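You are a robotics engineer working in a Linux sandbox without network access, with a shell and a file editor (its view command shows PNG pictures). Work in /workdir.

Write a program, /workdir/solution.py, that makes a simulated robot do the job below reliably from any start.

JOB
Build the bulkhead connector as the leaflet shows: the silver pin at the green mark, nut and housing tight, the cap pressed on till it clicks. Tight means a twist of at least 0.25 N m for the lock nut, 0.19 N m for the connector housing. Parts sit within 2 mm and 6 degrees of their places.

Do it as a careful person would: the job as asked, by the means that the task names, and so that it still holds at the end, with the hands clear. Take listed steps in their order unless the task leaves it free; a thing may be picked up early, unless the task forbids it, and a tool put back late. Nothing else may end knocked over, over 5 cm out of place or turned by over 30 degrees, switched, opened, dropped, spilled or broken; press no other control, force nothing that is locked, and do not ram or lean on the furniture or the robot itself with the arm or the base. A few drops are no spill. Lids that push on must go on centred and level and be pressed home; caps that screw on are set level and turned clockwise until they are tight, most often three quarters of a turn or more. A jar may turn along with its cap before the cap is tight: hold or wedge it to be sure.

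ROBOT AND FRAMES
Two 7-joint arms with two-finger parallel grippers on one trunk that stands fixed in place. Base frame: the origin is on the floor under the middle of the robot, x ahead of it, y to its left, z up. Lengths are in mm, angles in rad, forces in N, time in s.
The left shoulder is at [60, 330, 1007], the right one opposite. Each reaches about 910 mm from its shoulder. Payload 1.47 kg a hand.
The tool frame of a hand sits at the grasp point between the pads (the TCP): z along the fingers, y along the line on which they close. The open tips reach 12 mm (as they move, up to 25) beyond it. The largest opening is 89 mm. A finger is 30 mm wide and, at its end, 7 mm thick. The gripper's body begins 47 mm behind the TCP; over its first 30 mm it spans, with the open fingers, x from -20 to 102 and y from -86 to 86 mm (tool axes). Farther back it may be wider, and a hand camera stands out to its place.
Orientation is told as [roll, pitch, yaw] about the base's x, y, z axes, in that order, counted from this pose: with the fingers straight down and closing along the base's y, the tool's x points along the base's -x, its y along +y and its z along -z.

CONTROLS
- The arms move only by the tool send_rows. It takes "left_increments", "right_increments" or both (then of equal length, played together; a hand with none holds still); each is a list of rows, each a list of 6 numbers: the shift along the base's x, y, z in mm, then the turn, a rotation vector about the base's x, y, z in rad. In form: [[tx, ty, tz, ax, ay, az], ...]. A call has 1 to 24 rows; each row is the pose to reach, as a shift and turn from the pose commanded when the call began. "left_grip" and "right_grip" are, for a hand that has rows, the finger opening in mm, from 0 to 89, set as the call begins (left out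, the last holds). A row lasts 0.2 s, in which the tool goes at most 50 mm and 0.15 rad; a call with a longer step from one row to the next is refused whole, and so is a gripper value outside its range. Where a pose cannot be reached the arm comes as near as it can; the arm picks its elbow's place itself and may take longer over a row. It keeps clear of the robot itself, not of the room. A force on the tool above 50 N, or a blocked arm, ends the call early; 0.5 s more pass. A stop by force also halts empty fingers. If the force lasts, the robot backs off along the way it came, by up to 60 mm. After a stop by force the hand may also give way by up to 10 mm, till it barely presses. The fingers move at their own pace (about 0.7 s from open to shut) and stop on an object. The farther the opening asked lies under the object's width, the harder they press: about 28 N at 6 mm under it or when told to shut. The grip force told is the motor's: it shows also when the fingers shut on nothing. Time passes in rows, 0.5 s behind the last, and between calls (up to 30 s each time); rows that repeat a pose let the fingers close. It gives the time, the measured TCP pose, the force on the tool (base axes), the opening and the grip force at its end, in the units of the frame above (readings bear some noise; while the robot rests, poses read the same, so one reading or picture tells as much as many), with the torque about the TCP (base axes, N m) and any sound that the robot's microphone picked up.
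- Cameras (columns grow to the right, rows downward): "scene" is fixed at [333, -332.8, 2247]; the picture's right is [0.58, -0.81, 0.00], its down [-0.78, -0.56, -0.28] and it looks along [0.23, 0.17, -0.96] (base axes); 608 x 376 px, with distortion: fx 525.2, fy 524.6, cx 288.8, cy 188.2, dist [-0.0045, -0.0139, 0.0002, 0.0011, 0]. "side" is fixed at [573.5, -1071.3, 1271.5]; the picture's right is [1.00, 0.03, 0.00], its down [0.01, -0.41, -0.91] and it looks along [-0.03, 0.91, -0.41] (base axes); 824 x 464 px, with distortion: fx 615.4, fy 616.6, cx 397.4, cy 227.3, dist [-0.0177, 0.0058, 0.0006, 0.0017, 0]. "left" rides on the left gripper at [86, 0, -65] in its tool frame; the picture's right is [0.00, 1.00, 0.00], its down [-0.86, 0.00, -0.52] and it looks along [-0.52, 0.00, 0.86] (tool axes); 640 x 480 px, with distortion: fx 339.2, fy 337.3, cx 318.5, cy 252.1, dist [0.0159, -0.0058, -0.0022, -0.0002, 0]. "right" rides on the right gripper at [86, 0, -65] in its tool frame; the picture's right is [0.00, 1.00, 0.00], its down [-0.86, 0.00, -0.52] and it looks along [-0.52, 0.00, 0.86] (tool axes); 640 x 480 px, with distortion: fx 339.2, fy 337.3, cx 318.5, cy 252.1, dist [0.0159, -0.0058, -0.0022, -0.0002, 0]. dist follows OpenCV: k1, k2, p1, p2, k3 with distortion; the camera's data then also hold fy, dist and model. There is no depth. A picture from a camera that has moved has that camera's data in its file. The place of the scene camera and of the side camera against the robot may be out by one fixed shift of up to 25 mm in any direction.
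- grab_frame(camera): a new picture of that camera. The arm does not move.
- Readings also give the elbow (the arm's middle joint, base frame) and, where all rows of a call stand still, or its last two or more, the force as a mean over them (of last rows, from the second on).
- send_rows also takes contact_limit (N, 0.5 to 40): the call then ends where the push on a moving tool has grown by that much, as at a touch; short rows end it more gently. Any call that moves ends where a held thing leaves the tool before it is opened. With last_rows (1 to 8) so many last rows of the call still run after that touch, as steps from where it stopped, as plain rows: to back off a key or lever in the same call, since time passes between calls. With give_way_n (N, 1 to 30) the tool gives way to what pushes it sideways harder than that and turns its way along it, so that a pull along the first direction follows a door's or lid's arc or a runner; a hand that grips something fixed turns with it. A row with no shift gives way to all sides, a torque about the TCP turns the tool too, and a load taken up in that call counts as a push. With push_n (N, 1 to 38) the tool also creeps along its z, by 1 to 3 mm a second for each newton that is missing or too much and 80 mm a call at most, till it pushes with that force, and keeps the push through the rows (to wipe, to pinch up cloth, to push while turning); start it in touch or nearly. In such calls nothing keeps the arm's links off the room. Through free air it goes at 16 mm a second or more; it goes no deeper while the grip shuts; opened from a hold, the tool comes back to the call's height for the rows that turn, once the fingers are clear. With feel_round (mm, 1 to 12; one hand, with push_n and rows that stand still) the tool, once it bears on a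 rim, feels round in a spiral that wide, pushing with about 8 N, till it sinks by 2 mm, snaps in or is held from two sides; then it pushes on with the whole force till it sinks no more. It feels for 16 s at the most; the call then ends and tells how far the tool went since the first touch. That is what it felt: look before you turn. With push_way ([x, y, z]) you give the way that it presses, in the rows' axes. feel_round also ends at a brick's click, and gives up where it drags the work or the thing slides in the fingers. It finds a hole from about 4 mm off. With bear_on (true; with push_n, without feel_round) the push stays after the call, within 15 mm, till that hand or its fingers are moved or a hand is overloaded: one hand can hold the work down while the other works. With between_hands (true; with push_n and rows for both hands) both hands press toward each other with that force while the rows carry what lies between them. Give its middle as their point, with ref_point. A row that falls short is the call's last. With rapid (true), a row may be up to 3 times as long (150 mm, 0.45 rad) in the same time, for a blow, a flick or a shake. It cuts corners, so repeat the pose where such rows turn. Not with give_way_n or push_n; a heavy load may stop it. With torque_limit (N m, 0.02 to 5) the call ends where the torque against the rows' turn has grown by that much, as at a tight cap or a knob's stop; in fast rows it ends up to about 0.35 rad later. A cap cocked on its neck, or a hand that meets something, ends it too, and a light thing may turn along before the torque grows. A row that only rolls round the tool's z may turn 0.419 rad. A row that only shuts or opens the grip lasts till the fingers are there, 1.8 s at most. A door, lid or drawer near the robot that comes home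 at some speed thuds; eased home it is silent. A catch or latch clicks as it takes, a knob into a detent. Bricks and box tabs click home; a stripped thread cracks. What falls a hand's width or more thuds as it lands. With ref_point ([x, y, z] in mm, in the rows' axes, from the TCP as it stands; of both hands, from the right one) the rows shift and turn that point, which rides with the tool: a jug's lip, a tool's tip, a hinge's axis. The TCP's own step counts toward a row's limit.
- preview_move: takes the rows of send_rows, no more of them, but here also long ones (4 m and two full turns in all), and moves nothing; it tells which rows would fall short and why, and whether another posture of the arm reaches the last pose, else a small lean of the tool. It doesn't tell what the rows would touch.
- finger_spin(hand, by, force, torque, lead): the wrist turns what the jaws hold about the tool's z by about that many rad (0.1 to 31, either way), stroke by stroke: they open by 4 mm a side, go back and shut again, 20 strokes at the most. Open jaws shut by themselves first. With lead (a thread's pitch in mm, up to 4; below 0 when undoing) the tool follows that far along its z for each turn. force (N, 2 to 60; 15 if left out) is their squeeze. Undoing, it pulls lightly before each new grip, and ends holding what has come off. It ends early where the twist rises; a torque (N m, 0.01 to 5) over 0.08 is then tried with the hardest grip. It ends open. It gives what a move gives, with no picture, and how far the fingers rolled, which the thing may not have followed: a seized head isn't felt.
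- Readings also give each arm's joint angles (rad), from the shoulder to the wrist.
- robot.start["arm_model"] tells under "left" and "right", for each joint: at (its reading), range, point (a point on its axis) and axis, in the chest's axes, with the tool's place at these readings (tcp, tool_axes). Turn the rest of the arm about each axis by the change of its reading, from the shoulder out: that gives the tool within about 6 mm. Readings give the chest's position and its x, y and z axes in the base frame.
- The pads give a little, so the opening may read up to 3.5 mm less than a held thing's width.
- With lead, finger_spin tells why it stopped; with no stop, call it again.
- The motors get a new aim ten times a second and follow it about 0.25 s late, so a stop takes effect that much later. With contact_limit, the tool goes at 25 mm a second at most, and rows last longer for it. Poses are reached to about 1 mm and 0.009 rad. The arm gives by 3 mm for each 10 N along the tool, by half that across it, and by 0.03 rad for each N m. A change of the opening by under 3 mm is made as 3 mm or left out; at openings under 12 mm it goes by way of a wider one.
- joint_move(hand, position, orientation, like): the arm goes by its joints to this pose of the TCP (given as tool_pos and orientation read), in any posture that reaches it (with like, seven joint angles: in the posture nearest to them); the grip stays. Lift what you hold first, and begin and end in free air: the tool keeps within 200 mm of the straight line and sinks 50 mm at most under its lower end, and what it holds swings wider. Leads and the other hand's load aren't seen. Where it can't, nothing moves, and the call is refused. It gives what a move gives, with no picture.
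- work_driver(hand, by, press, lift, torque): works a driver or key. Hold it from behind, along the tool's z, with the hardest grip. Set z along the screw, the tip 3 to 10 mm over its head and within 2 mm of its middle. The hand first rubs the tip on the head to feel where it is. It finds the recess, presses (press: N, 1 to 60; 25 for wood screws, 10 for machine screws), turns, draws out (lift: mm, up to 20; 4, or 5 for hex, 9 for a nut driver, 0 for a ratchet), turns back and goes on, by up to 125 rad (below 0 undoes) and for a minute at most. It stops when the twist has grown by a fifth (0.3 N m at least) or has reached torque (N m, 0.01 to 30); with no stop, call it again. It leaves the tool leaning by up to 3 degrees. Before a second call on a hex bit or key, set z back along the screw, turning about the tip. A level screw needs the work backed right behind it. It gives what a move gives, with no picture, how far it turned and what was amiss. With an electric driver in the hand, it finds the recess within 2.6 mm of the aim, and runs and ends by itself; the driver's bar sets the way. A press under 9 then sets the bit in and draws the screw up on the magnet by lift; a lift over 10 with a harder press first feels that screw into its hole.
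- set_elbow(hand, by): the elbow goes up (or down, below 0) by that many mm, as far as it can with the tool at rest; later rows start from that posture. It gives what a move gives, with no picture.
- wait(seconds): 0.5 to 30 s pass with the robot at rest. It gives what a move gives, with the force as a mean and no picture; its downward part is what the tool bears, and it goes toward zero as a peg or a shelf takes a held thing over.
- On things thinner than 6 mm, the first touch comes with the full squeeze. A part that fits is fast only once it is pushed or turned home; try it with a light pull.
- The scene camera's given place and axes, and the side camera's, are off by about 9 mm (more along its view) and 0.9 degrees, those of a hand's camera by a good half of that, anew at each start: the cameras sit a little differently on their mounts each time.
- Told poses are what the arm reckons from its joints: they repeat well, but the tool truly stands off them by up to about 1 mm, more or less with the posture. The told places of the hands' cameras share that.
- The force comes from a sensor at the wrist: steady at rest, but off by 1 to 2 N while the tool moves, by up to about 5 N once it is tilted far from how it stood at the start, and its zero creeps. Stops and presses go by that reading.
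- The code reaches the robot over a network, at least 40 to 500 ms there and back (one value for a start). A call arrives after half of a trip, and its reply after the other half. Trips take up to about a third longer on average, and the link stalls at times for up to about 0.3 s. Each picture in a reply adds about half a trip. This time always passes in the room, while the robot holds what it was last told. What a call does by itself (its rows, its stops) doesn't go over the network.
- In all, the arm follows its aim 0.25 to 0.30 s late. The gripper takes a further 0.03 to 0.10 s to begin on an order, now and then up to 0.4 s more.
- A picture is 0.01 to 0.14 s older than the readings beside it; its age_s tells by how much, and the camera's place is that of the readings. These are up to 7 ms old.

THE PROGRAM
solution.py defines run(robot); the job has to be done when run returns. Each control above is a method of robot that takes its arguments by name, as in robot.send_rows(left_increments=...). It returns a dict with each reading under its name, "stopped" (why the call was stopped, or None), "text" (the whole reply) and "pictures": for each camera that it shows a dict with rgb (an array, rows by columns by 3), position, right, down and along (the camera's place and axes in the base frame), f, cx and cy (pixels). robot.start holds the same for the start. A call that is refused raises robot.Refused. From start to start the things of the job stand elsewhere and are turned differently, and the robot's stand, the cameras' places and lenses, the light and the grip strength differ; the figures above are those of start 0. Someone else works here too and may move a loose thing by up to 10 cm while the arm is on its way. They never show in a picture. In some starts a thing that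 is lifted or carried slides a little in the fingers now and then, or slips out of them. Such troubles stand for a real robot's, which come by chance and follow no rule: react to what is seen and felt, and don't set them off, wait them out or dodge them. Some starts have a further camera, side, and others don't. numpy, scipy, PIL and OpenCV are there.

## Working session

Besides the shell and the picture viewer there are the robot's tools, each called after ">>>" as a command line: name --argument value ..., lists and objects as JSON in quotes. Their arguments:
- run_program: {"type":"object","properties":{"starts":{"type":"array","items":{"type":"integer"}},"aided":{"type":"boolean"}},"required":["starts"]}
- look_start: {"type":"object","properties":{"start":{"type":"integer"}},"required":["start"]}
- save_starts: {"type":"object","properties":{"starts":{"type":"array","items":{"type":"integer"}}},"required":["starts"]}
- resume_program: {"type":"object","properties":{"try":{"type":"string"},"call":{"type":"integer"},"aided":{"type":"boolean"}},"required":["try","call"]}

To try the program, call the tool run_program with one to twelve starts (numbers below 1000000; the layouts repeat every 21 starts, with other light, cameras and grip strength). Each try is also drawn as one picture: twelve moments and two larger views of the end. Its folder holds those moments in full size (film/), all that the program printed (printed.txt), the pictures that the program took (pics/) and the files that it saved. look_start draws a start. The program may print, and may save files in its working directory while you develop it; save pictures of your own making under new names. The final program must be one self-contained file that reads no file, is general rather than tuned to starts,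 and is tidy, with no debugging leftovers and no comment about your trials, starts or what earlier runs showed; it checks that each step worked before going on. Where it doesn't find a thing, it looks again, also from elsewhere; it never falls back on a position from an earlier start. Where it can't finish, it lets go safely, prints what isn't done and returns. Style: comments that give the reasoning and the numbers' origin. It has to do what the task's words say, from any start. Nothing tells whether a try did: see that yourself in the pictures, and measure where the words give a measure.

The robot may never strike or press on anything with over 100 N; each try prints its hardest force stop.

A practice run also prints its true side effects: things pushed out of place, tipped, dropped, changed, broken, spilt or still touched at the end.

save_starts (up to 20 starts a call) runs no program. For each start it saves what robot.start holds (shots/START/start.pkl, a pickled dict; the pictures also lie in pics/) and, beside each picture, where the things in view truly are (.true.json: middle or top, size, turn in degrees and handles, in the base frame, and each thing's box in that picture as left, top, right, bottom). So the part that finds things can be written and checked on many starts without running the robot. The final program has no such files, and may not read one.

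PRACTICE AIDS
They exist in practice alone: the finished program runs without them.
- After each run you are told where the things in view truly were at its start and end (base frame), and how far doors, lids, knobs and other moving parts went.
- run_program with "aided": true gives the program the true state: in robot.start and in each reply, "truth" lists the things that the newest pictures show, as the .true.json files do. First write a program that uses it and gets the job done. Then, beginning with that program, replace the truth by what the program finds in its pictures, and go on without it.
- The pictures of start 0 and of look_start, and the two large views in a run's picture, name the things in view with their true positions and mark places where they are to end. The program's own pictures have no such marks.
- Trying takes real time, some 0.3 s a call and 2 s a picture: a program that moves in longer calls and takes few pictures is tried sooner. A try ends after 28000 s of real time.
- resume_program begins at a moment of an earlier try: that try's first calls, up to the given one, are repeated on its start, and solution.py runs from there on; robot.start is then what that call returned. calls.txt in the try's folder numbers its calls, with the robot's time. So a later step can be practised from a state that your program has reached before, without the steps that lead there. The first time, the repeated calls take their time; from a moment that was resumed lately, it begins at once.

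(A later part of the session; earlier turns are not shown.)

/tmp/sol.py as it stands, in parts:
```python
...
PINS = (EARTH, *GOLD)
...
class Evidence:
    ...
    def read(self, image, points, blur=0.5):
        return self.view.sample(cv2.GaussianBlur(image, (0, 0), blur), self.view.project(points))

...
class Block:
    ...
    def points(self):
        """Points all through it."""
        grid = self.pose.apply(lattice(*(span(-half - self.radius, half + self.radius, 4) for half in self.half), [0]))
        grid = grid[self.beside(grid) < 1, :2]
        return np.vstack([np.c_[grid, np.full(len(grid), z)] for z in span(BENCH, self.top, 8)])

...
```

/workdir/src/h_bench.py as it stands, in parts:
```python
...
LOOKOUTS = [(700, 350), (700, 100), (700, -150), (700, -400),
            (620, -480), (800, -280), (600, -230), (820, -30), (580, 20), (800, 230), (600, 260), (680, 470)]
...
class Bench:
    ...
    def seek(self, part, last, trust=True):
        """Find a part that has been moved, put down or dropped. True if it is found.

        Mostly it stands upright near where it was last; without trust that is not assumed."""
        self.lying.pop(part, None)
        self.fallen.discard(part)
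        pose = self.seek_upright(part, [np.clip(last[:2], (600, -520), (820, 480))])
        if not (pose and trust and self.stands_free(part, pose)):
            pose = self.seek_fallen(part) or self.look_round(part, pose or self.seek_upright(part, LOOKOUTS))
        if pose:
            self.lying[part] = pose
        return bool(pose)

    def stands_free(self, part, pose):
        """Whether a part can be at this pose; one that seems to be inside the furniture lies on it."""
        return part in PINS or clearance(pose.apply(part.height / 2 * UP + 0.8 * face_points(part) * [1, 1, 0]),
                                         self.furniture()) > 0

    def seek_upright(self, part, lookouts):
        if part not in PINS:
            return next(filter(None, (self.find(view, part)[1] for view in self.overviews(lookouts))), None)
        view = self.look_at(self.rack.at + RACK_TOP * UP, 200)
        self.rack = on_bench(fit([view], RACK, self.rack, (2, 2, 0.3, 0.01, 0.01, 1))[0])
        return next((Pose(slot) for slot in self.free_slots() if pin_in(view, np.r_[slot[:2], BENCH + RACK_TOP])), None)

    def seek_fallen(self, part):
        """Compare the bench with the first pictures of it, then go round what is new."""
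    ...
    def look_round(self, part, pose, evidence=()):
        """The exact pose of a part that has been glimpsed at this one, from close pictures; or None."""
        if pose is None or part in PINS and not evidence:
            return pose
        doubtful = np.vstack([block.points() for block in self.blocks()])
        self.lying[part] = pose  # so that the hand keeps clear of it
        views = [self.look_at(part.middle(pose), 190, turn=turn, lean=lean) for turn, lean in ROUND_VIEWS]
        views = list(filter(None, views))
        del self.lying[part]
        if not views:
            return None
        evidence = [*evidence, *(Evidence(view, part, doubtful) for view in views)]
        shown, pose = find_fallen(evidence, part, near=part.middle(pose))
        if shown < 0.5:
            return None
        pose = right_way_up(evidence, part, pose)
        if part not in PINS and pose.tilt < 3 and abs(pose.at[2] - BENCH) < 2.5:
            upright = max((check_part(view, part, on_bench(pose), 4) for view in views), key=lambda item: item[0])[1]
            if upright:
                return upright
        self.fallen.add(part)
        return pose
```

```bash
cd /workdir; cat src/i_job.py src/j_run.py; cat dev/build.sh dev/resume.sh; ls dev runs
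```

```text
# ---------------------------------------------------------------------------------------------
# The job
# ---------------------------------------------------------------------------------------------

HOVER = 12.0  # a part is checked this far above the connector
# Where to try when a part does not go in: along the heading (the direction that the fingers do
# not centre), across it, and turned (degrees).
NUDGES = [(0, 0, 0), (1, 0, 0), (-1, 0, 0), (0, 0, 3), (0, 0, -3), (0, 0.9, 0), (0, -0.9, 0), (2, 0, 0), (-2, 0, 0)]
# A pin that has swung in the fingers misses by much more. Only on the rack is there room to feel that far.
RACK_NUDGES = [(along, 0, 0) for along in sorted(span(-12.5, 12.5, 2.5), key=abs)]


class Job:
    def __init__(self, robot):
        self.bench = Bench(robot)
        self.core = Pose(np.zeros(3), spin(KEY))  # the lower insert's axis and green mark in the shell's frame

    def fitter(self):
        """The arm that inspects, presses and turns. The arms disagree by up to 2 mm, so one does it all."""
        return self.bench.nearer_arm(self.bench.shell.at)

    # Taking and setting down

    def take(self, grasp):
        arm, part, bench = grasp.arm, grasp.part, self.bench
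        pose = bench.lying[part]
        over = part.top(pose) - (pose @ grasp.hold).apply(hand_points(grasp.opening))[:, 2].min()
        bench.travel(arm, (pose @ grasp.hold).shifted((over + 22) * UP), grasp.opening)
        if part not in bench.fallen:
            pose = bench.resight(part, arm.look())
        if pose is None:
            raise Missed(f"the {part.name} is not where it was")
        goal = pose @ grasp.hold
        arm.glide(goal.shifted((over + 6) * UP))
        if part is GASKET or part in PINS and pose.tilt > ON_ITS_SIDE:
            # So thin a thing is squeezed out again unless the fingertips bear on what it lies on.
            arm.lower(goal.shifted(-3 * UP), 4, step=1)
            arm.follow([arm.tool.shifted(-UP)] * 2)
        else:
            arm.lower(goal, 5, step=2.5)
        if arm.tool.at[2] > goal.at[2] + (5 if part in bench.fallen else 3):
            raise Missed(f"the fingers touched something on their way to the {part.name}")
        arm.grip(part.width - part.squeeze)
        if abs(arm.opening - part.width + 1) > (3.5 if part.pinch else 4) or arm.opening < 2:
            arm.grip(grasp.opening)
            raise Missed(f"the fingers did not close on the {part.name}")
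        held = arm.tool.inverse() @ pose
        held.at[1] = grasp.hold.inverse().at[1]  # the fingers have pushed it into their middle
        arm.held = part, held
        del bench.lying[part]
        return pose

    def check_in_hand(self, arm, view):
        """Measure how the part sits in the fingers now; it may have slid between the pads."""
        part, held = arm.held
        if part in PINS:  # the camera sees a pin nearly end on, and it mirrors what is around it
            return
        # The soft seal is an oval while it is held.
        squash = Pose(np.zeros(3), np.diag([1, min((arm.opening + 0.8) / part.width, 1) if part is SEAL else 1, 1]))
        believed, frame = view.tool @ squash @ held, spin(view.tool.yaw)
        pivot = held.inverse().apply([0, 0, tip_reach(part.width) - 4])
        loose = 4 if part is GASKET else 0.3  # held by its wall, it can sag and swing
        slack = (2, 0.2, 2, loose, 1.5, 2 if part.period else loose)
        slides = [nudged(believed, np.array([x, 0, z, 0, pitch, 0]), frame, pivot)
                  for x, z, pitch in lattice(span(-9, 9, 1.5), span(-10, 5, 1.5), span(-12, 12, 4))]
        slid = best_pose(view, part.shape, [believed] + slides, width=0.9)
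        (pose, support), (other, more) = (fit([view], part.shape, start, slack, frame, pivot, reaches=(3, 2, 1.5))
                                          for start in (believed, slid))
        if more > support + 0.08:
            pose, support = other, more
        seen = view.tool.inverse() @ pose
        seen = Pose(seen.at, rot(rotvec(seen.axes)))
        # One picture is good to about 3 mm in depth and 4 degrees; within that the grip is the better guide.
        if support > 0.3 and (part is GASKET or seen.distance_to(held) > 3.5 or seen.angle_to(held) > 4.5):
            arm.held = part, seen

    def feel_in(self, arm, goal, within, nudges):
        """Lower the held part onto a pose, trying beside it if it stops more than so far above."""
        part, held = arm.held
        for along, across, turn in nudges:
            if turn and not part.period:
                continue
            tool = Pose(goal.at + spin(arm.tool.yaw) @ [along, across, 0], spin(turn) @ goal.axes) @ held.inverse()
            arm.rise(3 * bool(along or across or turn))
            arm.glide(Pose(np.r_[tool.at[:2], arm.tool.at[2]], tool.axes))
            arm.lower(tool, 6)
            self.bench.check_hold(arm)
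            if arm.tool.at[2] < tool.at[2] + within:
                arm.grip(part.width + 10)
                arm.held = None
                return True
        return False

    def insert(self, arm, seat):
        """Bring the held part to its seat (in the shell's frame, at bench height). True if it went in."""
        part, bench = arm.held[0], self.bench

        def hovering():
            return (bench.shell @ seat).shifted((bench.built + HOVER) * UP) @ arm.held[1].inverse()

        for _ in range(2):
            bench.travel(arm, hovering())
            for _ in range(3):
                view = arm.look()
                self.check_in_hand(arm, view)
                bench.anchor(view, arm)
                if arm.tool.distance_to(hovering()) < 3 and arm.tool.angle_to(hovering()) < 2.5:
                    break
                bench.travel(arm, hovering())
            fingers = arm.held[1].inverse().apply(hand_points(round(arm.opening)))[:, 2].min()
            low = max(part.rest - 1.5, part.floor - fingers)
            if self.feel_in(arm, (bench.shell @ seat).shifted(low * UP), 3 if part in PINS else 4, NUDGES):
                return True
        return False

    def set_down(self, arm, pose):
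        """Put the held part down on the mat, or stand a pin in the rack."""
        part, bench = arm.held[0], self.bench
        racked = part in PINS and pose.at[2] > BENCH + 2 and pose.tilt < 1
        bench.travel(arm, pose.shifted((45 if racked else 20) * UP) @ arm.held[1].inverse())
        if not racked:
            self.feel_in(arm, pose.shifted(-6 * UP), np.inf, NUDGES[:1])
        elif not self.feel_in(arm, pose.shifted(9 * UP), 6, RACK_NUDGES):
            self.let_go(arm)

    def let_go(self, arm):
        """Put the held part on a free spot of the mat, just as it hangs."""
        part, pose = arm.held[0], arm.tool @ arm.held[1]
        self.set_down(arm, part.resting(self.bench.free_spots(part, pose.at)[0], pose.axes))

    def stopovers(self, part):
        """Poses in which to put a part down, the most useful first: cost, pose, step it may be turned by."""
        bench, source = self.bench, self.bench.lying[part]
        spots = list(enumerate(bench.free_spots(part, source.at)))

        def tilted(tilt):
            return rot(np.radians(tilt - source.tilt) * unit(np.cross(UP, source.axes[:, 2]))) @ source.axes

        if part not in PINS:  # let go at up to 32 degrees, even the housing rocks onto its base
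            for tilt, (rank, spot) in itertools.product((0, 20, 32) if source.tilt > ON_ITS_SIDE else (0,), spots):
                yield 10 + tilt + rank / 5, part.resting(spot, tilted(tilt)), 1
        elif source.tilt < ON_ITS_SIDE or abs(source.tilt - 90) < 7:  # a propped pin is not seen well enough
            for slot in bench.free_slots():
                yield 10, Pose(slot, tilted(0)), 1
        if source.tilt > ON_ITS_SIDE:  # it is easiest to stand up once its foot points away from the robot
            for foot, (rank, spot) in itertools.product((0, 60, -60, 100, -100), spots):
                axes = spin(foot - heading_of(-source.axes[:, 2])) @ tilted(90)
                yield 60 + abs(foot) / 8 + rank / 5, part.resting(spot, axes), 360

    def plan(self, part, seat):
        """A grasp and True for the way to the connector, or else one that leaves the part better placed."""
        bench, blocks = self.bench, self.bench.blocks(but=part)
        goal = (bench.shell @ seat).shifted(max(part.rest, part.floor - part.bite) * UP)

        def way_home(grasps):
            return easiest(grasps, goal, part.period, bench.blocks(but=part, connector=False))

        def cost_onward(pose):
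            onward = clear_grasps(bench.arms, part, pose, blocks)
            home = way_home(onward)
            return min(home.cost if home else np.inf, 15 + onward[0].cost if onward else np.inf)

        grasps = clear_grasps(bench.arms, part, bench.lying[part], blocks)
        best = direct = None if part in bench.fallen else way_home(grasps)
        least = best.cost if best else np.inf
        for cost, pose, period in itertools.takewhile(lambda stop: stop[0] < least, self.stopovers(part)):
            grasp = easiest(grasps, pose, period, blocks)
            if grasp and cost + grasp.cost < least:
                cost += grasp.cost + (0 if part in bench.fallen else cost_onward(grasp.target))
                if cost < least:
                    best, least = grasp, cost
        return best, best is direct

    def mount(self, part, seat):
        """Fetch a part and put it on the connector. Gives the arm that did it."""
        bench, misses = self.bench, 0
        for _ in range(12):
            grasp, home = self.plan(part, seat)
            if grasp is None:
                raise Stuck(f"there is no clear way to take the {part.name}")
            arm, trust, done = grasp.arm, True, False
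            try:
                source = self.take(grasp)
                done = home and self.insert(arm, Pose(seat.at, bench.shell.axes.T @ grasp.target.axes))
                if not done:
                    self.set_down(arm, source if home else grasp.target)
            except Missed as trouble:
                print(f"{trouble}; looking again")
                misses += 1
                trust = misses < 2
            last = arm.tool.at
            at_connector = np.hypot(*(last - bench.shell.at)[:2]) < 60
            if at_connector:
                bench.built = max(bench.built, part.rest + part.height)
            if done:
                return arm
            arm.rise(70)
            if not bench.seek(part, last, trust):
                if at_connector:  # it may have dropped into its place; the step's own check will tell
                    return arm
                raise Stuck(f"the {part.name} is lost")
        raise Stuck(f"the {part.name} could not be fitted")

    def inspect(self, part, seat):
        """Where a part really sits on the connector, in the shell's frame, or None if it is not there."""
        bench = self.bench
        view = bench.look_at(bench.shell.at + (part.rest + part.height) * UP, 160, self.fitter, lean=20)
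        bench.anchor(view, self.fitter)
        expected = (bench.shell @ seat).shifted(part.rest * UP)
        if part in (NUT, RING):  # what they sit on stands out above them
            view = view.without(bench.shell.apply(circle(24, bench.built)[:, :3]))
        pose = best_pose(view, part.shape, [expected.shifted(up * UP) for up in span(0, 30, 1.5)])
        pose, support = fit([view], part.shape, pose, (0.4, 0.4, 4, 2, 2, 3 if part.period else 0.01))
        return bench.shell.inverse() @ pose if support > 0.4 else None

    def upright(self, heading, tips, opening):
        """The tool straight down over the connector, its fingertips at this height."""
        place = self.bench.shell.at + (tips + tip_reach(opening)) * UP
        return Pose(place, hand_axes(self.fitter.outward(place) + heading, 0))

    def press(self, part, force, heading=0.0):
        """Press a part down with the fingertips. Gives how far it still stands above its rest."""
        bench, arm = self.bench, self.fitter
        opening = 0 if part in (LOWER, CAP) else 2 * part.radius - (4 if part is GASKET else 6)
        top = part.rest + part.height
        bench.travel(arm, self.upright(heading, bench.built + 30, opening), opening)
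        arm.lower(self.upright(heading, top - 2, opening), 5, step=2.5)
        arm.follow([arm.tool] * 8, push_n=force)
        above = arm.tool.at[2] - self.upright(heading, top, opening).at[2]
        # The arm's aim has sunk by 0.7 mm a newton. Spread fingers open, lest they take the part along.
        arm.glide(arm.tool.shifted((bench.built + 20 - top + 0.7 * force) * UP), opening=1.15 * opening)
        return above

    def tighten(self, part, tips, needed):
        """Screw a part down, fingertips at this height, until it bears the needed twist. Gives the turns."""
        bench, arm = self.bench, self.fitter
        opening, stroke = part.width + 14, 2 * ROLL - 20
        start = self.upright(ROLL, tips, part.width)
        bench.travel(arm, start.shifted((bench.built + 30 - tips) * UP), opening)
        arm.glide(start.shifted((part.rest + part.height + 5 - tips) * UP))
        if not arm.lower(start, 6, step=4):
            raise Stuck(f"the fingers cannot get round the {part.name}")
        for strokes in range(12):  # it takes four turns at most, that is seven strokes
            zero, peak, angle = arm.twist, 0.0, 0.0
            arm.grip(part.width - 12)
            while angle < stroke - 5 and peak < 1.2 * needed:
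                # Rows of 0.1 rad: the twist then overshoots no further than the pads would slip anyway.
                rows = [Pose(arm.tool.at - THREAD * turn / 360 * UP, spin(-turn) @ arm.tool.axes)
                        for turn in span(0, stroke - angle, 5.7)[1:]]
                if not arm.follow(rows, torque_limit=0.22):
                    peak = self.bear(arm, 1.55 * needed + zero) - zero
                angle = start.yaw - arm.tool.yaw
            arm.grip(opening)
            if peak >= 1.2 * needed:
                arm.rise(bench.built + 14 - tips)
                return (strokes * stroke + angle) / 360
            # The part has drawn the hand aside, so the first move misses by that much. A grip off
            # the middle would lever the shell out of its pocket.
            arm.glide(start)
            arm.glide(start)
        raise Stuck(f"the {part.name} does not get tight")

    def bear(self, arm, twist):
        """Turn on in small steps, reading the twist at rest, until it reaches this. Gives the highest."""
        peak = -np.inf
        for _ in range(10):
            arm.follow([Pose(arm.tool.at, spin(-1.7) @ arm.tool.axes)] * 3)
            peak = max(peak, arm.twist)
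            if peak > twist:
                break
        return peak

    # The steps of the leaflet

    def fit_part(self, part, seat=Pose(np.zeros(3))):
        """Mount a part and see that it sits; one that seems to hang too high is pressed home."""
        self.mount(part, seat)
        felt_home = False
        for heading in (0, 90, 45, None):
            pose = self.inspect(part, seat)
            if pose and (felt_home or pose.at[2] < part.rest + 2.5 and pose.tilt < 7):
                return pose
            felt_home = heading is not None and self.press(part, 10, heading) < 1.5
        raise Stuck(f"the {part.name} does not sit in its place")

    def gasket(self):
        """Dropped over the barrel, it tends to hang on the thread; it is pressed down all round."""
        self.mount(GASKET, Pose(np.zeros(3)))
        heights = [np.inf]
        for heading in (90, 0, 45, -45, 90, 0):
            heights.append(self.press(GASKET, 10, heading))
            if max(heights[-2:]) < 2:
                return
        raise Stuck("the gasket does not lie flat on the flange")

    def screw_on(self, part, tips, needed, home):
        """Set a threaded part on, tighten it, and see that it has run all the way down."""
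        self.fit_part(part)
        travel = THREAD * self.tighten(part, tips, needed)
        self.bench.built = max(self.bench.built - travel, home + part.height, 45)
        if part.rest - travel > home + 1:
            raise Stuck(f"the {part.name} has jammed on its thread")

    def nut(self):
        self.screw_on(NUT, 30.2, 0.25, 28)

    def lower_insert(self):
        pose = self.fit_part(LOWER, self.core)
        self.core = Pose(np.r_[pose.at[:2], 0], spin(pose.yaw))

    def hole(self, number):
        """A hole of the lower insert in the shell's frame; number 0 is at the green mark."""
        return self.core @ Pose(PITCH_CIRCLE * level(60 * number), spin(60 * number))

    def read_holes(self, arm, pins):
        """What stands in each hole, seen from above; if not so many pins, it looks again otherwise."""
        bench = self.bench
        for turn, lean in ((0, 28), (50, 28), (-50, 22)):
            view = bench.look_at(bench.shell.at + EARTH.mouth * UP, 150, arm, turn, lean)
            bench.anchor(view, arm)
            found = [pin_in(view, (bench.shell @ self.hole(number)).apply(EARTH.mouth * UP)) for number in range(6)]
            if found[0] == EARTH.name and found.count(None) == 6 - pins:
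                break
        return found

    def pins(self):
        bench, found = self.bench, [None] * 6
        for count, pin in enumerate(PINS, 1):
            for _ in range(3):
                # The holes nearest the robot come first, where they hide least from the camera.
                number = next(number for number in (0, 5, 4, 3, 1, 2) if not found[number])
                now = self.read_holes(self.mount(pin, self.hole(number)), count)
                if now[0] == EARTH.name and now.count(None) == 6 - count:
                    found = now
                    break
                if pin is EARTH and pin.name in now:  # in the wrong hole: it is drawn out again
                    bench.lying[pin] = (bench.shell @ self.hole(now.index(pin.name))).shifted(pin.rest * UP)
                    bench.built = pin.mouth
                elif not bench.seek(pin, bench.shell.at):
                    break
            if found.count(None) != 6 - count:
                raise Stuck(f"a {pin.name} is not in its hole")

    def seal(self):
        self.fit_part(SEAL, self.core)

    def upper_insert(self):
        self.fit_part(UPPER, self.core)

    def housing(self):
        self.screw_on(HOUSING, 55, 0.19, 38)

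    def ring(self):
        self.fit_part(RING)

    def cap(self):
        for arm in self.bench.arms:
            arm.heard.clear()
        self.fit_part(CAP)
        for force in (20, 28, 36):
            self.press(CAP, force)
            if any("snap" in arm.heard for arm in self.bench.arms):
                return
        raise Stuck("the cap does not click")


def run(robot):
    job = Job(robot)
    steps = [("finding the parts", job.bench.survey), ("gasket", job.gasket), ("lock nut", job.nut),
             ("lower insert", job.lower_insert), ("pins", job.pins), ("seal disc", job.seal),
             ("upper insert", job.upper_insert), ("housing", job.housing), ("coding ring", job.ring),
             ("cap", job.cap)]
    try:
        while steps:
            steps[0][1]()
            steps.pop(0)
    except (Stuck, robot.Refused) as trouble:
        print(f"Stopped: {trouble}. Not done: {', '.join(name for name, _ in steps)}.")
    for arm in job.bench.arms:
        with contextlib.suppress(Stuck, Missed, robot.Refused):
            if arm.held:
                job.let_go(arm)
            elif arm.grip_force > 5:
                arm.grip(arm.opening + 12)
        with contextlib.suppress(robot.Refused):
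            job.bench.park(arm)
#!/bin/bash
# build.sh [final|STOP_AT]
cd /workdir
cat src/[a-y]_*.py > solution.py
if [ "$1" != final ]; then
  if [ -n "$1" ]; then sed "s/^_STOP_AT = None/_STOP_AT = '$1'/" dev/z_debug.py >> solution.py; else cat dev/z_debug.py >> solution.py; fi
fi
python -m py_compile solution.py && wc -l solution.py
#!/bin/bash
# resume.sh RUN VIEWNUMBER 'python statements using job, b'
cd /workdir; dev/build.sh >/dev/null; cat dev/x_resume.py >> solution.py
cat >> solution.py <<EOF
def run(robot):
    job = _restore(robot, '$1', $2); b = job.bench
    try:
        $3
    except Stuck as e: print('Stuck', e)
EOF
python - <<EOF
import pickle,glob
d=pickle.load(open(sorted(glob.glob('runs/$1/v*.pkl'))[$2-1],'rb')); t=d['state']['time']
L=[l.split() for l in open('runs/$1/calls.txt')]
print('resume call',next(l for l in L if float(l[1])>=t-.06 and l[3]=='grab_frame'))
EOF
dev:
build.sh
cal0.pkl
collect1.py
ex1.py
ex10.py
ex11.py
ex12.py
ex13.py
ex14.py
ex15.py
ex16.py
ex17.py
ex18.py
ex19.py
ex2.py
ex3.py
ex4.py
ex5.py
ex6.py
ex7.py
ex8.py
ex9.py
joints.py
lib0.py
mont.py
mount_r0.npy
moves.py
off.py
pk.py
reg1.py
resume.sh
sub.py
t1.py
t2.py
t3.py
truth.py
vis0.py
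vm.py
world.py
x_drop.py
x_gasket.py
x_resume.py
x_slip.py
z_debug.py

runs:
003_start0
004_start0
005_start0
006_start0
007_start0
008_start0
009_start0
010_start0
011_start0
012_start0
013_start0
014_start0
015_start0
016_start0
017_start0
018_start0
019_start1
019_start2
019_start5
020_start1
020_start11
020_start19
020_start20
020_start3
020_start4
020_start5
021_start3
022_start3
023_start2
023_start3
024_start0
024_start1
024_start4
024_start5
024_start6
024_start7
024_start8
024_start9
025_start10
025_start11
025_start12
025_start13
025_start14
025_start6
026_start13
026_start15
026_start16
026_start17
026_start18
026_start19
026_start20
026_start6
027_start15
027_start19
027_start20
028_start19
028_start20
029_start0
029_start1
029_start12
029_start4
029_start8
030_start11
030_start15
030_start6
031_start11
032_start11
033_start11
033_start15
033_start17
034_start27
035_start11
036_start11
037_start32
037_start36
037_start38
037_start40
037_start41
037_start48
037_start53
037_start57
038_start36
038_start41
038_start53
039_start36
```

```bash
cd /workdir; cat dev/z_debug.py dev/x_resume.py dev/x_slip.py; cat dev/ex18.py dev/ex19.py dev/ex17.py
```

```text
# ---- debug tail ----
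import pickle as _pk, sys as _sys, time as _time, traceback as _tb
np.set_printoptions(precision=1, suppress=True, linewidth=200)
_LOG = open('log.txt', 'w'); _N = [0, 0]; _T = {}
_NAMES = {GASKET: 'flange gasket', NUT: 'lock nut', LOWER: 'lower insert', SEAL: 'seal disc', UPPER: 'upper insert', HOUSING: 'connector housing', RING: 'coding ring', CAP: 'dust cap', EARTH: 'earth pin', **{p: 'contact pin' for p in GOLD}}
def _log(*a):
    print(*a, file=_LOG); _LOG.flush()
_print = print
def print(*a, **k):
    if 'file' not in k: _log('PRINT', *a)
    _print(*a, **k)
def _notes(r):
    return [l[:200].replace('the force on the tool changed by as much as was asked; the commanded pose now lies on the row','F').split(chr(39)+'s line')[0] for l in r['text'].split('\n') if l and not l.startswith(('left_', 'right_', 'chest', 'time:', 'stops so far')) and 'joints allow' not in l]
def _wrap(cls, name):
    def deco(f):
        old = getattr(cls, name); setattr(cls, name, lambda *a, **k: f(old, *a, **k))
    return deco
def _ps(p):
    return 'None' if p is None else '%s yaw %.1f tilt %.1f' % (p.at, p.yaw, p.tilt)
def _truth(part, pose):
    c = pose.apply([0, 0, part.height / 2]); ts = [t for t in _T.get('now', []) if t['name'] == _NAMES[part]]
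    if not ts: return 'no truth'
    t = min(ts, key=lambda t: np.linalg.norm(c - t['centre']))
    if part is LOWER: c = pose.apply([0, 1, part.height / 2])
    return 'err %s dyaw %.1f truetilt %s' % (c - t['centre'], wrap(pose.yaw - t['yaw'], part.period) if part.period else 0, t['tilt'])
@_wrap(Arm, 'look')
def _(old, s):
    r = s.robot.grab_frame(camera=s.side); _N[0] += 1; _N[1] += 1
    _T['now'] = r.get('truth', []); who = _sys._getframe(2).f_code.co_name
    d = dict(pictures=r['pictures'], truth=_T['now'], mount=(s.mount.at, s.mount.axes), state={k: v for k, v in s.reply.items() if k not in ('pictures', 'arm_model')},
             held=s.held and (s.held[0].name, s.held[1].at, s.held[1].axes))
    b = _T['job'].bench
    d['bench'] = {k: (getattr(b, k).at, getattr(b, k).axes) for k in ('fixture', 'shell', 'rack') if getattr(b, k)}; d['lying'] = [(p.name, q.at, q.axes) for p, q in b.lying.items()]; d['stand'] = b.stand and (b.stand.at, b.stand.axes); d['built'] = b.built; d['core'] = (_T['job'].core.at, _T['job'].core.axes)
    name = 'v%03d_%s_%s' % (_N[0], _T.get('step', ''), who); _pk.dump(d, open(name + '.pkl', 'wb')); _log('  look', name, 'call', _N[1])
    return View(r['pictures'][s.side], s)
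@_wrap(Arm, 'follow')
def _(old, s, poses, opening=None, **k):
    ok = old(s, poses, opening, **k); _N[1] += (len(poses) + 21) // 22
    who = _sys._getframe(2).f_code.co_name; e = s.tool.at - poses[-1].at
    if who != 'glide' or not ok or _notes(s.reply) or np.linalg.norm(e) > 2:
        _log('    %s %s t%.0f n%d' % (s.side[0], who, s.reply['time'], len(poses)), s.tool.at, 'e', e, 'h%.0f' % s.tool.yaw, 'F', s.force, 'Mz', s.twist, 'w', s.opening, s.grip_force, _notes(s.reply) or '')
    return ok
@_wrap(Arm, 'unwind')
def _(old, s):
    r = old(s); _N[1] += 1; _log("  unwind", r, s.side, s.tool.at, s.joints, _notes(s.reply) or ""); return r
@_wrap(Bench, 'calibrate')
def _(old, s, arm):
    old(s, arm); _log('  calib', arm.side, arm.mount.at - CAMERA.at, np.degrees(rotvec(arm.mount.axes @ CAMERA.axes.T)).round(2).tolist(), _ps(s.fixture))
@_wrap(Bench, 'anchor')
def _(old, s, view, arm):
    old(s, view, arm); t = [(t['centre'][:2], t['yaw']) for t in _T['now'] if t['name'] == 'connector shell']
    _log('  anchor', _ps(s.fixture), '| shell', _ps(s.fixture.inverse() @ s.shell), t, _T['fits'][-2:])
_fit = fit
def fit(*a, **k):
    r = _fit(*a, **k); _T.setdefault('fits', []).append(round(float(r[1]), 2)); return r
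@_wrap(Job, 'take')
def _(old, s, grasp):
    src = s.bench.lying[grasp.part]; t = src @ grasp.hold; u = grasp.target @ grasp.hold; ln = lambda t: np.degrees(np.arcsin(t.axes[2, 0]))
    _log(' take', grasp.part.name, grasp.arm.side, 'h%.0f lean %.0f -> h%.0f lean %.0f gap %.0f' % (t.yaw, ln(t), u.yaw, ln(u), grasp.gap), _ps(src), 'to', grasp.target.at, 'cost %.1f' % grasp.cost, 'spare %.0f %.0f' % (grasp.arm.spare(t), grasp.arm.spare(u)))
    return old(s, grasp)
@_wrap(Bench, 'resight')
def _(old, s, part, view):
    p = old(s, part, view); _log('  resight', _ps(p), _T['fits'][-1:], _truth(part, p) if p else ''); return p
@_wrap(Job, 'read_holes')
def _(old, s, arm, n):
    r = old(s, arm, n); _log('  holes', r); return r
@_wrap(Bench, 'seek')
def _(old, s, part, last, trust=True):
    t0 = _time.process_time(); r = old(s, part, last, trust); p = s.lying.get(part)
    _log('  SEEK', part.name, 'trust', trust, r, 'fallen', part in s.fallen, _ps(p), 'axis h%.0f' % heading_of(p.axes[:, 2]) if p else '', _truth(part, p) if p else '', 'cpu %.0f' % (_time.process_time() - t0)); return r
_ff = find_fallen
def find_fallen(ev, part, near=None):
    r = _ff(ev, part, near); _log('  find_fallen %.2f' % r[0], len(ev), part.middle(r[1]), 'tilt %.0f' % r[1].tilt); return r
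@_wrap(Job, 'set_down')
def _(old, s, arm, pose):
    _log('  set_down', _ps(pose)); return old(s, arm, pose)
@_wrap(Job, 'check_in_hand')
def _(old, s, arm, view):
    part, a = arm.held; old(s, arm, view); b = arm.held[1]; F = spin(view.tool.yaw); A, B = view.tool @ a, view.tool @ b
    _log('  inhand', part.name, 'moved', (B.at - A.at) @ F, np.degrees(rotvec(B.axes @ A.axes.T)) @ F, _T['fits'][-2:], '| before', _truth(part, A), '| after', _truth(part, B))
@_wrap(Job, 'inspect')
def _(old, s, part, seat):
    height = part.rest; p = old(s, part, seat); _log('  inspect', part.name, 'want', height, _ps(p), _T['fits'][-1:], _truth(part, s.bench.shell @ (p or seat.shifted(height * UP)))); return p
@_wrap(Job, 'press')
def _(old, s, *a):
    r = old(s, *a); _log('  press', a[0].name, a[1:], 'above %.1f' % r); return r
@_wrap(Job, '__init__')
def _(old, s, robot):
    old(s, robot); _T['job'] = s
def _step(cls, n):
    @_wrap(cls, n)
    def _(old, s, *a):
        _T['step'] = n; _log('STEP', n, 'call', _N[1], 'cpu %.0f' % _time.process_time())
        if n == _STOP_AT: raise Stuck('debug stop')
        return old(s, *a)
_STOP_AT = None
_step(Bench, 'survey')
for _n in ('gasket', 'nut', 'lower_insert', 'pins', 'seal', 'upper_insert', 'housing', 'ring', 'cap'): _step(Job, _n)
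_run = run
def run(robot):
    try: _run(robot)
    except Exception: _log(_tb.format_exc()); raise
    _log('END call', _N[1], 'cpu %.0f' % _time.process_time())

import glob as _glob, types as _types
def _restore(robot, rundir, number):
    fs = sorted(_glob.glob(f'/workdir/runs/{rundir}/v*.pkl')); ds = [_pk.load(open(f, 'rb')) for f in fs[:number]]; d = ds[-1]
    job = Job(robot); b = job.bench; arms = {a.side: a for a in b.arms}
    for x in ds: arms[list(x['pictures'])[0]].mount = Pose(*x['mount'])
    for k, v in d['bench'].items(): setattr(b, k, Pose(*v))
    b.built = d['built']; job.core = Pose(*d['core'])
    def lying(x):
        if 'lying' not in x:
            out = {}
            for t in [t for y in ds[:4] for t in y['truth']]:
                for p in LOOSE + PINS:
                    c = np.array(t.get('centre', [0, 0, 0]))
                    if _NAMES[p] == t['name'] and p not in out and all(np.hypot(*(q.at - c)[:2]) > 5 for q in out.values()): out[p] = Pose(c - p.height / 2 * UP, spin(t['yaw'] if p.period else 0))
            return out
        out = {}; gold = GOLD[5 - sum(n == 'gold pin' for n, *_ in x['lying']):]
        for n, at, ax in x['lying']: out[gold.pop(0) if n == 'gold pin' else next(p for p in LOOSE + PINS if p.name == n)] = Pose(at, ax)
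        return out
    first = next(x for f, x in zip(fs, ds) if 'survey' not in f)
    b.lying = lying(first); b.stand = Pose(b.lying[GASKET].at, b.fixture.axes); built, b.built = b.built, 45; b.first_parts = b.skins(); b.built = built; b.lying = lying(d)
    for x in ds[:4]:
        h = list(x['pictures'])[0]; st = x['state']; a = arms[h]; keep = a.tool, a.opening
        a.tool = Pose(np.array(st[h + '_tool_pos']), Rotation.from_euler('xyz', st[h + '_orientation']).as_matrix() @ READ_AXES); a.opening = st[h + '_grip_width']
        b.first_views.append(View(x['pictures'][h], a)); a.tool, a.opening = keep
    return job

_DROP = {}
@_wrap(Bench, 'travel')
def _(old, s, arm, goal, opening=None):
    if not _DROP:
        rng = _DROP['rng'] = np.random.default_rng(int(abs(s.arms[0].robot.start['left_tool_pos'][0]) * 1e4) + _SEED)
        _DROP['todo'] = list(_WHICH(rng))
    rng = _DROP['rng']
    if arm.held and arm.held[0] in _DROP['todo'] and _sys._getframe(2).f_code.co_name == 'insert':
        part = arm.held[0]; _DROP['todo'].remove(part)
        height = max(s.safe_height(arm, arm.tool.toward(goal, sh)) for sh in span(0, 1, .05)); share = 0
        if rng.random() < (.15 if part in PINS else .45):
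            h = (height - arm.tool.at[2]) * rng.uniform(.6, 1); arm.rise(h - 8)
            arm.follow([arm.tool.shifted(z * UP) for z in (4, 7, 8, 8)], arm.opening + 12)
        else:
            arm.rise(height - arm.tool.at[2]); g = Pose(np.r_[goal.at[:2], max(goal.at[2], height)], goal.axes); share = rng.uniform(.1, 1.05); a = arm.tool; n = int(a.distance_to(g) / 22 + abs(a.yaw - g.yaw) / 7) + 2
            rows = [a.toward(g, x) for x in span(0, 1, 1 / n)[1:]]; cut = max(int(share * len(rows)), 1); rows += rows[-1:] * 4
            arm.follow(rows[:cut]); arm.follow(rows[cut:cut + 3] + rows[cut:cut + 3][-1:], arm.opening + 12)
        arm.held = None
        raise Missed(f'FORCED {part.name} {share:.1f}')
    return old(s, arm, goal, opening)
_SEED = 0
def _WHICH(rng):
    return [GASKET, LOWER, PINS[rng.integers(3)], PINS[3 + rng.integers(3)], HOUSING, [NUT, SEAL, UPPER, RING, CAP][rng.integers(5)]]
import sys; sys.path.insert(0,'/workdir/dev')
from off import *
from multiprocessing import Pool
P={p.name:p for p in LOOSE+PINS}
def case(r,k):
    d=pickle.load(open(f'{r}/drop{k}.pkl','rb')); g=lambda n:[view(f) for f in sorted(glob.glob(f'{r}/v*_d{k}{n}_*.pkl'))]
    ref,now,close=g('ref'),g('now'),g('close'); part=P[d['part']]
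    b=Bench.__new__(Bench); B=close[0].r['bench']; b.fixture,b.shell,b.rack=(Pose(*B[n]) for n in('fixture','shell','rack')); b.stand=Pose(*d['stand']); b.built=45
    b.lying={replace(P[n]):Pose(a,x) for n,a,x in d['lying']}
    old=min([t for v in ref for t in v.r['truth'] if t['name']==d['truth']['name'] and all(np.linalg.norm(p.middle(q)-t['centre'])>6 for p,q in b.lying.items())] ,key=lambda t:t['tilt'])
    return d,part,b,ref,now,close,Pose(np.array(old['centre'])-part.height/2*UP)
def draw(v,im,part,pose,c,half):
    c=v.project(c[None])[0]; sc=128/half; M=np.array([[sc,0,sc*(half-c[0])],[0,sc,sc*(half-c[1])]])
    o=np.clip(cv2.warpAffine(im,M,(256,256)),0,255).astype(np.uint8)
    if o.ndim==2: o=np.dstack([o]*3)
    if pose:
      for z,col in ((0,(255,0,255)),(part.height,(0,255,0))):
        rr=[t[1] for t in part.shape.tubes if t[2]<=z<=t[3]+1][-1]
        for q in v.project(pose.apply(circle(rr,z)[:,:3])): cv2.circle(o,tuple(np.round(M[:,:2]@q+M[:,2]).astype(int)),1,col,-1)
    return o
def job(a):
    d,part,b,ref,now,close,old=case(*a); t=d['truth']; c=np.array(t['centre']); t0=time.time()
    ev=[Evidence(v,part,old.apply(part.skin),u) for v,u in zip(now,ref)]
    s1,p1=find_fallen(ev,part); t1=time.time()
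    doubt=np.vstack([x.points() for x in b.blocks()])
    ev2=ev+[Evidence(v,part,doubt) for v in close]
    s2,p2=find_fallen(ev2,part,part.middle(p1)); p2=right_way_up(ev2,part,p2)
    f=lambda s,p:'%.2f %s tilt %3.0f h %4.0f'%(s,(part.middle(p)-c).round(1),p.tilt,heading_of(p.axes[:,2]))
    txt=f"{a[0][9:]} {a[1]} {part.name[:6]} tilt {t['tilt']} | {f(s1,p1)} | {f(s2,p2)} | {t1-t0:.1f} {time.time()-t1:.1f}s"
    e=max(ev,key=lambda e:-np.linalg.norm(e.view.project(c[None])[0]-[320,240]))
    return txt,[label(draw(e.view,127*(e.inside+1),part,p1,c,50),f'{a[0][14:]} {a[1]}'),draw(close[0],127*(ev2[len(ev)].inside+1),part,None,c,100),draw(close[0],close[0].rgb,part,p2,c,100)]
def cases():
    out=[]
    for r in sorted(glob.glob('runs/029*')):
        for k in range(9):
            t=pickle.load(open(f'{r}/drop{k}.pkl','rb'))['truth']
            if 'pin' not in t['name'] and t['centre'][2]>700: out.append((r,k))
    return out
if __name__=='__main__':
    res=Pool(2).map(job,cases())
    for t,_ in res: print(t)
    0 and show([i for _,ims in res for i in ims],9,.62)
import sys; sys.path.insert(0,'/workdir/dev')
from off import *
def bench_of(v):
    b=Bench.__new__(Bench); B=v.r['bench']; b.fixture,b.shell,b.rack=(Pose(*B[n]) for n in('fixture','shell','rack')); b.stand=Pose(*v.r['stand']); b.built=v.r['built']
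    P={p.name:p for p in LOOSE+PINS}; b.lying={replace(P[n]):Pose(a,x) for n,a,x in v.r['lying'][:-1]}; return b
if __name__=='__main__':
  vs=[view(f) for f in sorted(glob.glob('runs/039_start36/v*.pkl'))[-4:]]; b=bench_of(vs[0])
  doubt=np.vstack([x.points() for x in b.blocks()]); ev=[Evidence(v,NUT,doubt) for v in vs]
  for near in ([668,236,745],[660,250,765],[680,225,750],[660,130,750],[600,200,750],[665,50,780],[665,-100,770]):
    t0=time.time(); s,p=find_fallen(ev,NUT,np.array(near,float)); print(near,'%.2f'%s,NUT.middle(p),p.tilt,'%.1fs'%(time.time()-t0))
import sys; sys.path.insert(0,'/workdir/dev')
from off import *
from multiprocessing import Pool
P={p.name:p for p in LOOSE+PINS}
def case(r,k):
    d=pickle.load(open(f'{r}/drop{k}.pkl','rb')); g=lambda n:[view(f) for f in sorted(glob.glob(f'{r}/v*_d{k}{n}_*.pkl'))]
    ref,now,close=g('ref'),g('now'),g('close'); part=P[d['part']]
    b=Bench.__new__(Bench); B=close[0].r['bench']; b.fixture,b.shell,b.rack=(Pose(*B[n]) for n in('fixture','shell','rack')); b.stand=Pose(*d['stand']); b.built=45
    b.lying={replace(P[n]):Pose(a,x) for n,a,x in d['lying']}
    old=min([t for v in ref for t in v.r['truth'] if t['name']==d['truth']['name'] and all(np.linalg.norm(p.middle(q)-t['centre'])>6 for p,q in b.lying.items())] ,key=lambda t:t['tilt'])
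    return d,part,b,ref,now,close,Pose(np.array(old['centre'])-part.height/2*UP)
def draw(v,im,part,pose,c,half):
    c=v.project(c[None])[0]; sc=128/half; M=np.array([[sc,0,sc*(half-c[0])],[0,sc,sc*(half-c[1])]])
    o=np.clip(cv2.warpAffine(im,M,(256,256)),0,255).astype(np.uint8)
    if o.ndim==2: o=np.dstack([o]*3)
    if pose:
      for z,col in ((0,(255,0,255)),(part.height,(0,255,0))):
        rr=[t[1] for t in part.shape.tubes if t[2]<=z<=t[3]+1][-1]
        for q in v.project(pose.apply(circle(rr,z)[:,:3])): cv2.circle(o,tuple(np.round(M[:,:2]@q+M[:,2]).astype(int)),1,col,-1)
    return o
def job(a):
    d,part,b,ref,now,close,old=case(*a); t=d['truth']; c=np.array(t['centre']); t0=time.time()
    ev=[Evidence(v,part,old.apply(part.skin),u) for v,u in zip(now,ref)]
    s1,p1=find_fallen(ev,part); t1=time.time()
    doubt=np.vstack([x.points() for x in b.blocks()])
    ev2=ev+[Evidence(v,part,doubt) for v in close]
    s2,p2=find_fallen(ev2,part,part.middle(p1)); p2=right_way_up(ev2,part,p2)
    f=lambda s,p:'%.2f %s tilt %3.0f h %4.0f'%(s,(part.middle(p)-c).round(1),p.tilt,heading_of(p.axes[:,2]))
    txt=f"{a[0][9:]} {a[1]} {part.name[:6]} tilt {t['tilt']} | {f(s1,p1)} | {f(s2,p2)} | {t1-t0:.1f} {time.time()-t1:.1f}s"
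    e=max(ev,key=lambda e:-np.linalg.norm(e.view.project(c[None])[0]-[320,240]))
    return txt,[label(draw(e.view,127*(e.inside+1),part,p1,c,50),f'{a[0][14:]} {a[1]}'),draw(close[0],127*(ev2[len(ev)].inside+1),part,None,c,100),draw(close[0],close[0].rgb,part,p2,c,100)]
def cases():
    out=[]
    for r in sorted(glob.glob('runs/029*')):
        for k in range(9):
            t=pickle.load(open(f'{r}/drop{k}.pkl','rb'))['truth']
            if t['tilt']>=4 or t['centre'][2]>=790: out.append((r,k))
    return out
if __name__=='__main__':
    res=Pool(2).map(job,cases())
    for t,_ in res: print(t)
    show([i for _,ims in res for i in ims],9,.62)
```

```bash
cd /workdir; nproc; time python dev/ex17.py 2>&1 | tail -50
```

```text
2
start0 0 gold p tilt 88 | 0.80 [0.3 0.4 1.3] tilt  94 h  121 | 2.54 [-0.4  0.4  1.8] tilt  88 h  -59 | 1.3 1.4s
start0 1 lower  tilt 90 | 1.49 [-6.9  1.9 13.3] tilt  64 h  180 | 6.00 [ 0.3 -0.7  0.3] tilt  90 h -119 | 2.1 3.3s
start0 2 silver tilt 116 | 0.61 [ 3.2 -5.7  1.8] tilt  65 h  -65 | 1.30 [  3.9 -13.1   5.5] tilt  62 h  -70 | 1.0 1.5s
start0 5 gasket tilt 25 | 4.23 [ 0.7 -0.5 -0.9] tilt  25 h   98 | 7.41 [ 0.1 -0.7 -1.1] tilt  24 h   98 | 2.5 3.6s
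start0 6 gold p tilt 88 | 1.79 [-0.5 -0.   1.2] tilt  91 h  176 | 3.47 [ 0.2 -0.5  1.3] tilt  90 h   -4 | 1.0 1.4s
start1 5 gasket tilt 5 | 3.72 [-0.2 -1.  -0.5] tilt   6 h -119 | 6.84 [-0.1 -0.7  0.1] tilt   7 h -123 | 2.1 3.6s
start1 8 gold p tilt 116 | 1.53 [ 0.6 -0.5 -0.2] tilt 116 h   -8 | 2.54 [-0.2 -0.7  0.2] tilt 116 h   -9 | 1.0 1.4s
start12 1 lower  tilt 90 | 4.14 [1.8 0.4 0.8] tilt  90 h  -97 | 8.25 [ 1.2 -0.1  0.6] tilt  89 h   84 | 2.0 3.3s
start12 3 housin tilt 32 | 2.45 [-0.4  0.3 -0.4] tilt  36 h    0 | 5.83 [0.1 0.2 0.5] tilt  32 h   -2 | 2.1 3.5s
start12 6 gold p tilt 98 | 1.98 [ 0.6  0.4 -3.2] tilt  97 h  116 | 2.41 [ 0.2 -1.1 -3.5] tilt  94 h  115 | 1.0 1.4s
start4 0 gold p tilt 56 | 1.17 [0.8 0.6 0.9] tilt  55 h   56 | 0.91 [-0.1  0.7  1.1] tilt  54 h   56 | 1.0 1.5s
start4 1 lower  tilt 90 | 4.19 [ 0.3 -0.5  0.2] tilt  93 h  146 | 8.52 [ 0.2 -0.4 -0.6] tilt  91 h  146 | 1.9 3.2s
start4 2 silver tilt 0 | 0.23 [ 340.6 -206.   -13.1] tilt  50 h   -3 | 0.29 [ 354.5 -209.3  -38.5] tilt  59 h   28 | 1.3 1.5s
start4 5 gasket tilt 37 | 3.73 [ 0.6 -1.5 -1.6] tilt  37 h   93 | 6.34 [ 0.4 -1.8 -0.3] tilt  37 h   91 | 2.1 3.6s
start4 8 gold p tilt 74 | 1.53 [0.5 3.6 0.7] tilt  79 h   91 | 2.21 [-0.4  3.7  1. ] tilt  68 h   89 | 1.3 1.5s
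start8 1 lower  tilt 90 | -0.22 [42.7 54.1 56.1] tilt 116 h    0 | -0.17 [12.5 51.9 64.9] tilt  64 h -180 | 2.0 3.4s
start8 2 silver tilt 88 | 1.64 [1.6 0.7 1. ] tilt  92 h  148 | 3.09 [0.1 1.1 1.1] tilt  87 h  -33 | 1.1 1.5s
start8 6 gold p tilt 98 | 1.63 [1.  0.2 0.7] tilt  99 h   50 | 2.95 [0.5 0.4 0.3] tilt  98 h   49 | 1.3 1.5s
real	0m36.373s
user	1m8.595s
sys	0m2.938s
```

```bash
cd /workdir; python - <<'EOF'
import re
p='src/h_bench.py'; s=open(p).read()
s=s.replace('''        pose = self.seek_upright(part, [np.clip(last[:2], (600, -520), (820, 480))])
        if not (pose and trust and self.stands_free(part, pose)):
            pose = self.seek_fallen(part) or self.look_round(part, pose or self.seek_upright(part, LOOKOUTS))
        if pose:
''','''        glimpse = self.seek_upright(part, [np.clip(last[:2], (600, -520), (820, 480))])
        pose = glimpse if glimpse and trust and self.stands_free(part, glimpse) else self.seek_fallen(part)
        if pose is None:
            glimpse = glimpse or self.seek_upright(part, LOOKOUTS)
            pose = glimpse and part not in PINS and self.look_round(part, glimpse) or glimpse
        if pose:
''')
s=s.replace('''        if pose is None or part in PINS and not evidence:
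            return pose
        doubtful = np.vstack([block.points()''','''        doubtful = np.vstack([block.points()''')
s=s.replace('''        if shown < 0.5:
            return None
''','''        if shown < (0.6 if part in PINS else 1.9):  # a pin has no outline to add to its score
            return None
''')
open(p,'w').write(s)
EOF
dev/resume.sh 037_start36 27 'b.lying.pop(GASKET); b.seek(NUT, np.array([666,148,800.]), False); job.nut()'
```

```text
resume call ['90', '233.3', 's', 'grab_frame']
```

>>> resume_program --try "037_start36" --call 90 --aided true

```text
start 36: the program ran to its end; ended at 546 s after 110 calls; force stops 0; side effects: none; picture: runs/040_start36/film.png
truly, at the start (base frame, mm): flange gasket middle [667.0, 221.0, 756.0], turned -96.0 degrees; lower insert middle [547.0, 290.0, 755.0], turned -18.0 degrees; earth pin middle [685.0, -135.0, 787.0], turned -90.0 degrees; contact pin middle [685.0, -171.0, 785.0], turned -90.0 degrees; contact pin middle [645.0, -99.0, 785.0], turned -90.0 degrees; contact pin middle [645.0, -135.0, 785.0], turned -90.0 degrees; contact pin middle [645.0, -171.0, 785.0], turned -90.0 degrees; contact pin middle [685.0, -99.0, 785.0], turned -90.0 degrees; seal disc middle [763.0, 41.0, 744.0], turned -123.0 degrees; upper insert middle [554.0, 79.0, 747.0], turned -143.0 degrees; coding ring middle [790.0, -223.0, 745.0], turned -21.0 degrees; lock nut middle [630.0, 419.0, 745.0], turned 115.0 degrees; connector housing middle [760.0, -51.0, 770.0], turned -64.0 degrees; dust cap middle [616.0, -282.0, 747.0], turned -117.0 degrees; connector shell middle [665.0, 50.0, 763.0], turned -90.0 degrees
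truly, at the end (base frame, mm): flange gasket middle [664.0, 50.0, 766.0], turned -89.0 degrees; lower insert middle [547.0, 290.0, 755.0], turned -18.0 degrees; earth pin middle [685.0, -135.0, 787.0], turned -90.0 degrees; contact pin middle [685.0, -171.0, 785.0], turned -90.0 degrees; contact pin middle [645.0, -99.0, 785.0], turned -90.0 degrees; contact pin middle [645.0, -135.0, 785.0], turned -90.0 degrees; contact pin middle [645.0, -171.0, 785.0], turned -90.0 degrees; contact pin middle [685.0, -99.0, 785.0], turned -90.0 degrees; seal disc middle [763.0, 41.0, 744.0], turned -123.0 degrees; upper insert middle [554.0, 79.0, 747.0], turned -143.0 degrees; coding ring middle [790.0, -223.0, 745.0], turned -21.0 degrees; lock nut middle [665.0, 50.0, 772.0], turned -141.0 degrees; connector housing middle [760.0, -51.0, 770.0], turned -64.0 degrees; dust cap middle [616.0, -282.0, 747.0], turned -117.0 degrees; connector shell middle [665.0, 50.0, 763.0], turned -91.0 degrees; connector leaflet middle [925.0, 58.0, 873.0], turned -90.0 degrees
```

```bash
cd /workdir; grep -E "SEEK|find_fallen| take |set_down|PRINT|resight|holes|STEP" runs/040_start36/log.txt | cut -c1-220; grep -E "look|SEEK|PRINT|STEP| take " runs/037_start53/log.txt | cut -c1-200 | sed -n 15,45p
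```

```text
  find_fallen 1.32 4 [669.3 242.  759.3] tilt 22
  find_fallen 3.10 8 [668.4 238.7 757.1] tilt 19
  SEEK lock nut trust False True fallen True [668.3 237.2 752.9] yaw 13.8 tilt 19.4 axis h89 err [-0.6 -0.3 -0.9] dyaw 0.0 truetilt 19 cpu 8
STEP nut call 22 cpu 9
 take lock nut left h-91 lean 38 -> h40 lean 19 gap 7 [668.3 237.2 752.9] yaw 13.8 tilt 19.4 to [620. 325. 740.] cost 1.8 spare 108 221
  set_down [620. 325. 740.] yaw 145.7 tilt 0.0
  SEEK lock nut trust True True fallen False [621.4 324.  740. ] yaw -0.0 tilt 0.0 axis h103 err [ 0.4  0.  -0.5] dyaw 0.0 truetilt 0 cpu 0
 take lock nut left h-5 lean 12 -> h-25 lean 12 gap 7 [621.4 324.  740. ] yaw -0.0 tilt 0.0 to [664.1  49.4 776. ] cost 0.4 spare 215 110
  resight [620.7 323.3 740. ] yaw -0.0 tilt 0.0 [0.83] err [-0.3 -0.7 -0.5] dyaw 0.0 truetilt 0
  look v014_survey_look_at call 33
  look v015_survey_look_at call 35
STEP gasket call 35 cpu 18
 take gasket left h-35 lean 19 -> h-29 lean 19 gap 4 [662.5 171.7 754. ] yaw -0.0 tilt 0.0 to [663.9   0.6 785.2] spare 160 110
  look v016_gasket_take call 38
    l take t112 n2 [679.1 192.7 782. ] e [0.2 0.  1.1] h-35 F [ 0.1 -0.3  2.2] Mz 0.01 w 12.7 0.0 
PRINT the gasket slipped out of the fingers; looking again
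  look v017_gasket_look_at call 46
  SEEK gasket trust True True fallen False [672.7 181.  754. ] yaw -0.0 tilt 0.0 axis h-116 err [-0.3 -1.   2. ] dyaw 0.0 truetilt 15 cpu 0
 take gasket left h-24 lean 19 -> h-29 lean 19 gap 4 [672.7 181.  754. ] yaw -0.0 tilt 0.0 to [663.9   0.6 785.2] spare 161 110
  look v018_gasket_take call 48
PRINT the gasket is not where it was; looking again
  look v019_gasket_seek_fallen call 51
  look v020_gasket_seek_fallen call 53
  look v021_gasket_seek_fallen call 56
  look v022_gasket_seek_fallen call 58
  look v023_gasket_look_at call 61
  look v024_gasket_look_at call 63
  look v025_gasket_look_at call 65
  look v026_gasket_look_at call 68
  SEEK gasket trust False True fallen True [672.3 180.9 750.5] yaw 177.7 tilt 18.0 axis h70 err [-0.5 -0.6 -1.6] dyaw 0.0 truetilt 15 cpu 5
PRINT Stopped: there is no clear way to take the gasket. Not done: gasket, lock nut, lower insert, pins, seal disc, upper insert, housing, coding ring, cap.
```

```bash
cd /workdir; dev/resume.sh 037_start53 26 'b.seek(GASKET, np.array([672,181,800.]), False); job.gasket()'
```

```text
resume call ['68', '173.4', 's', 'grab_frame']
```

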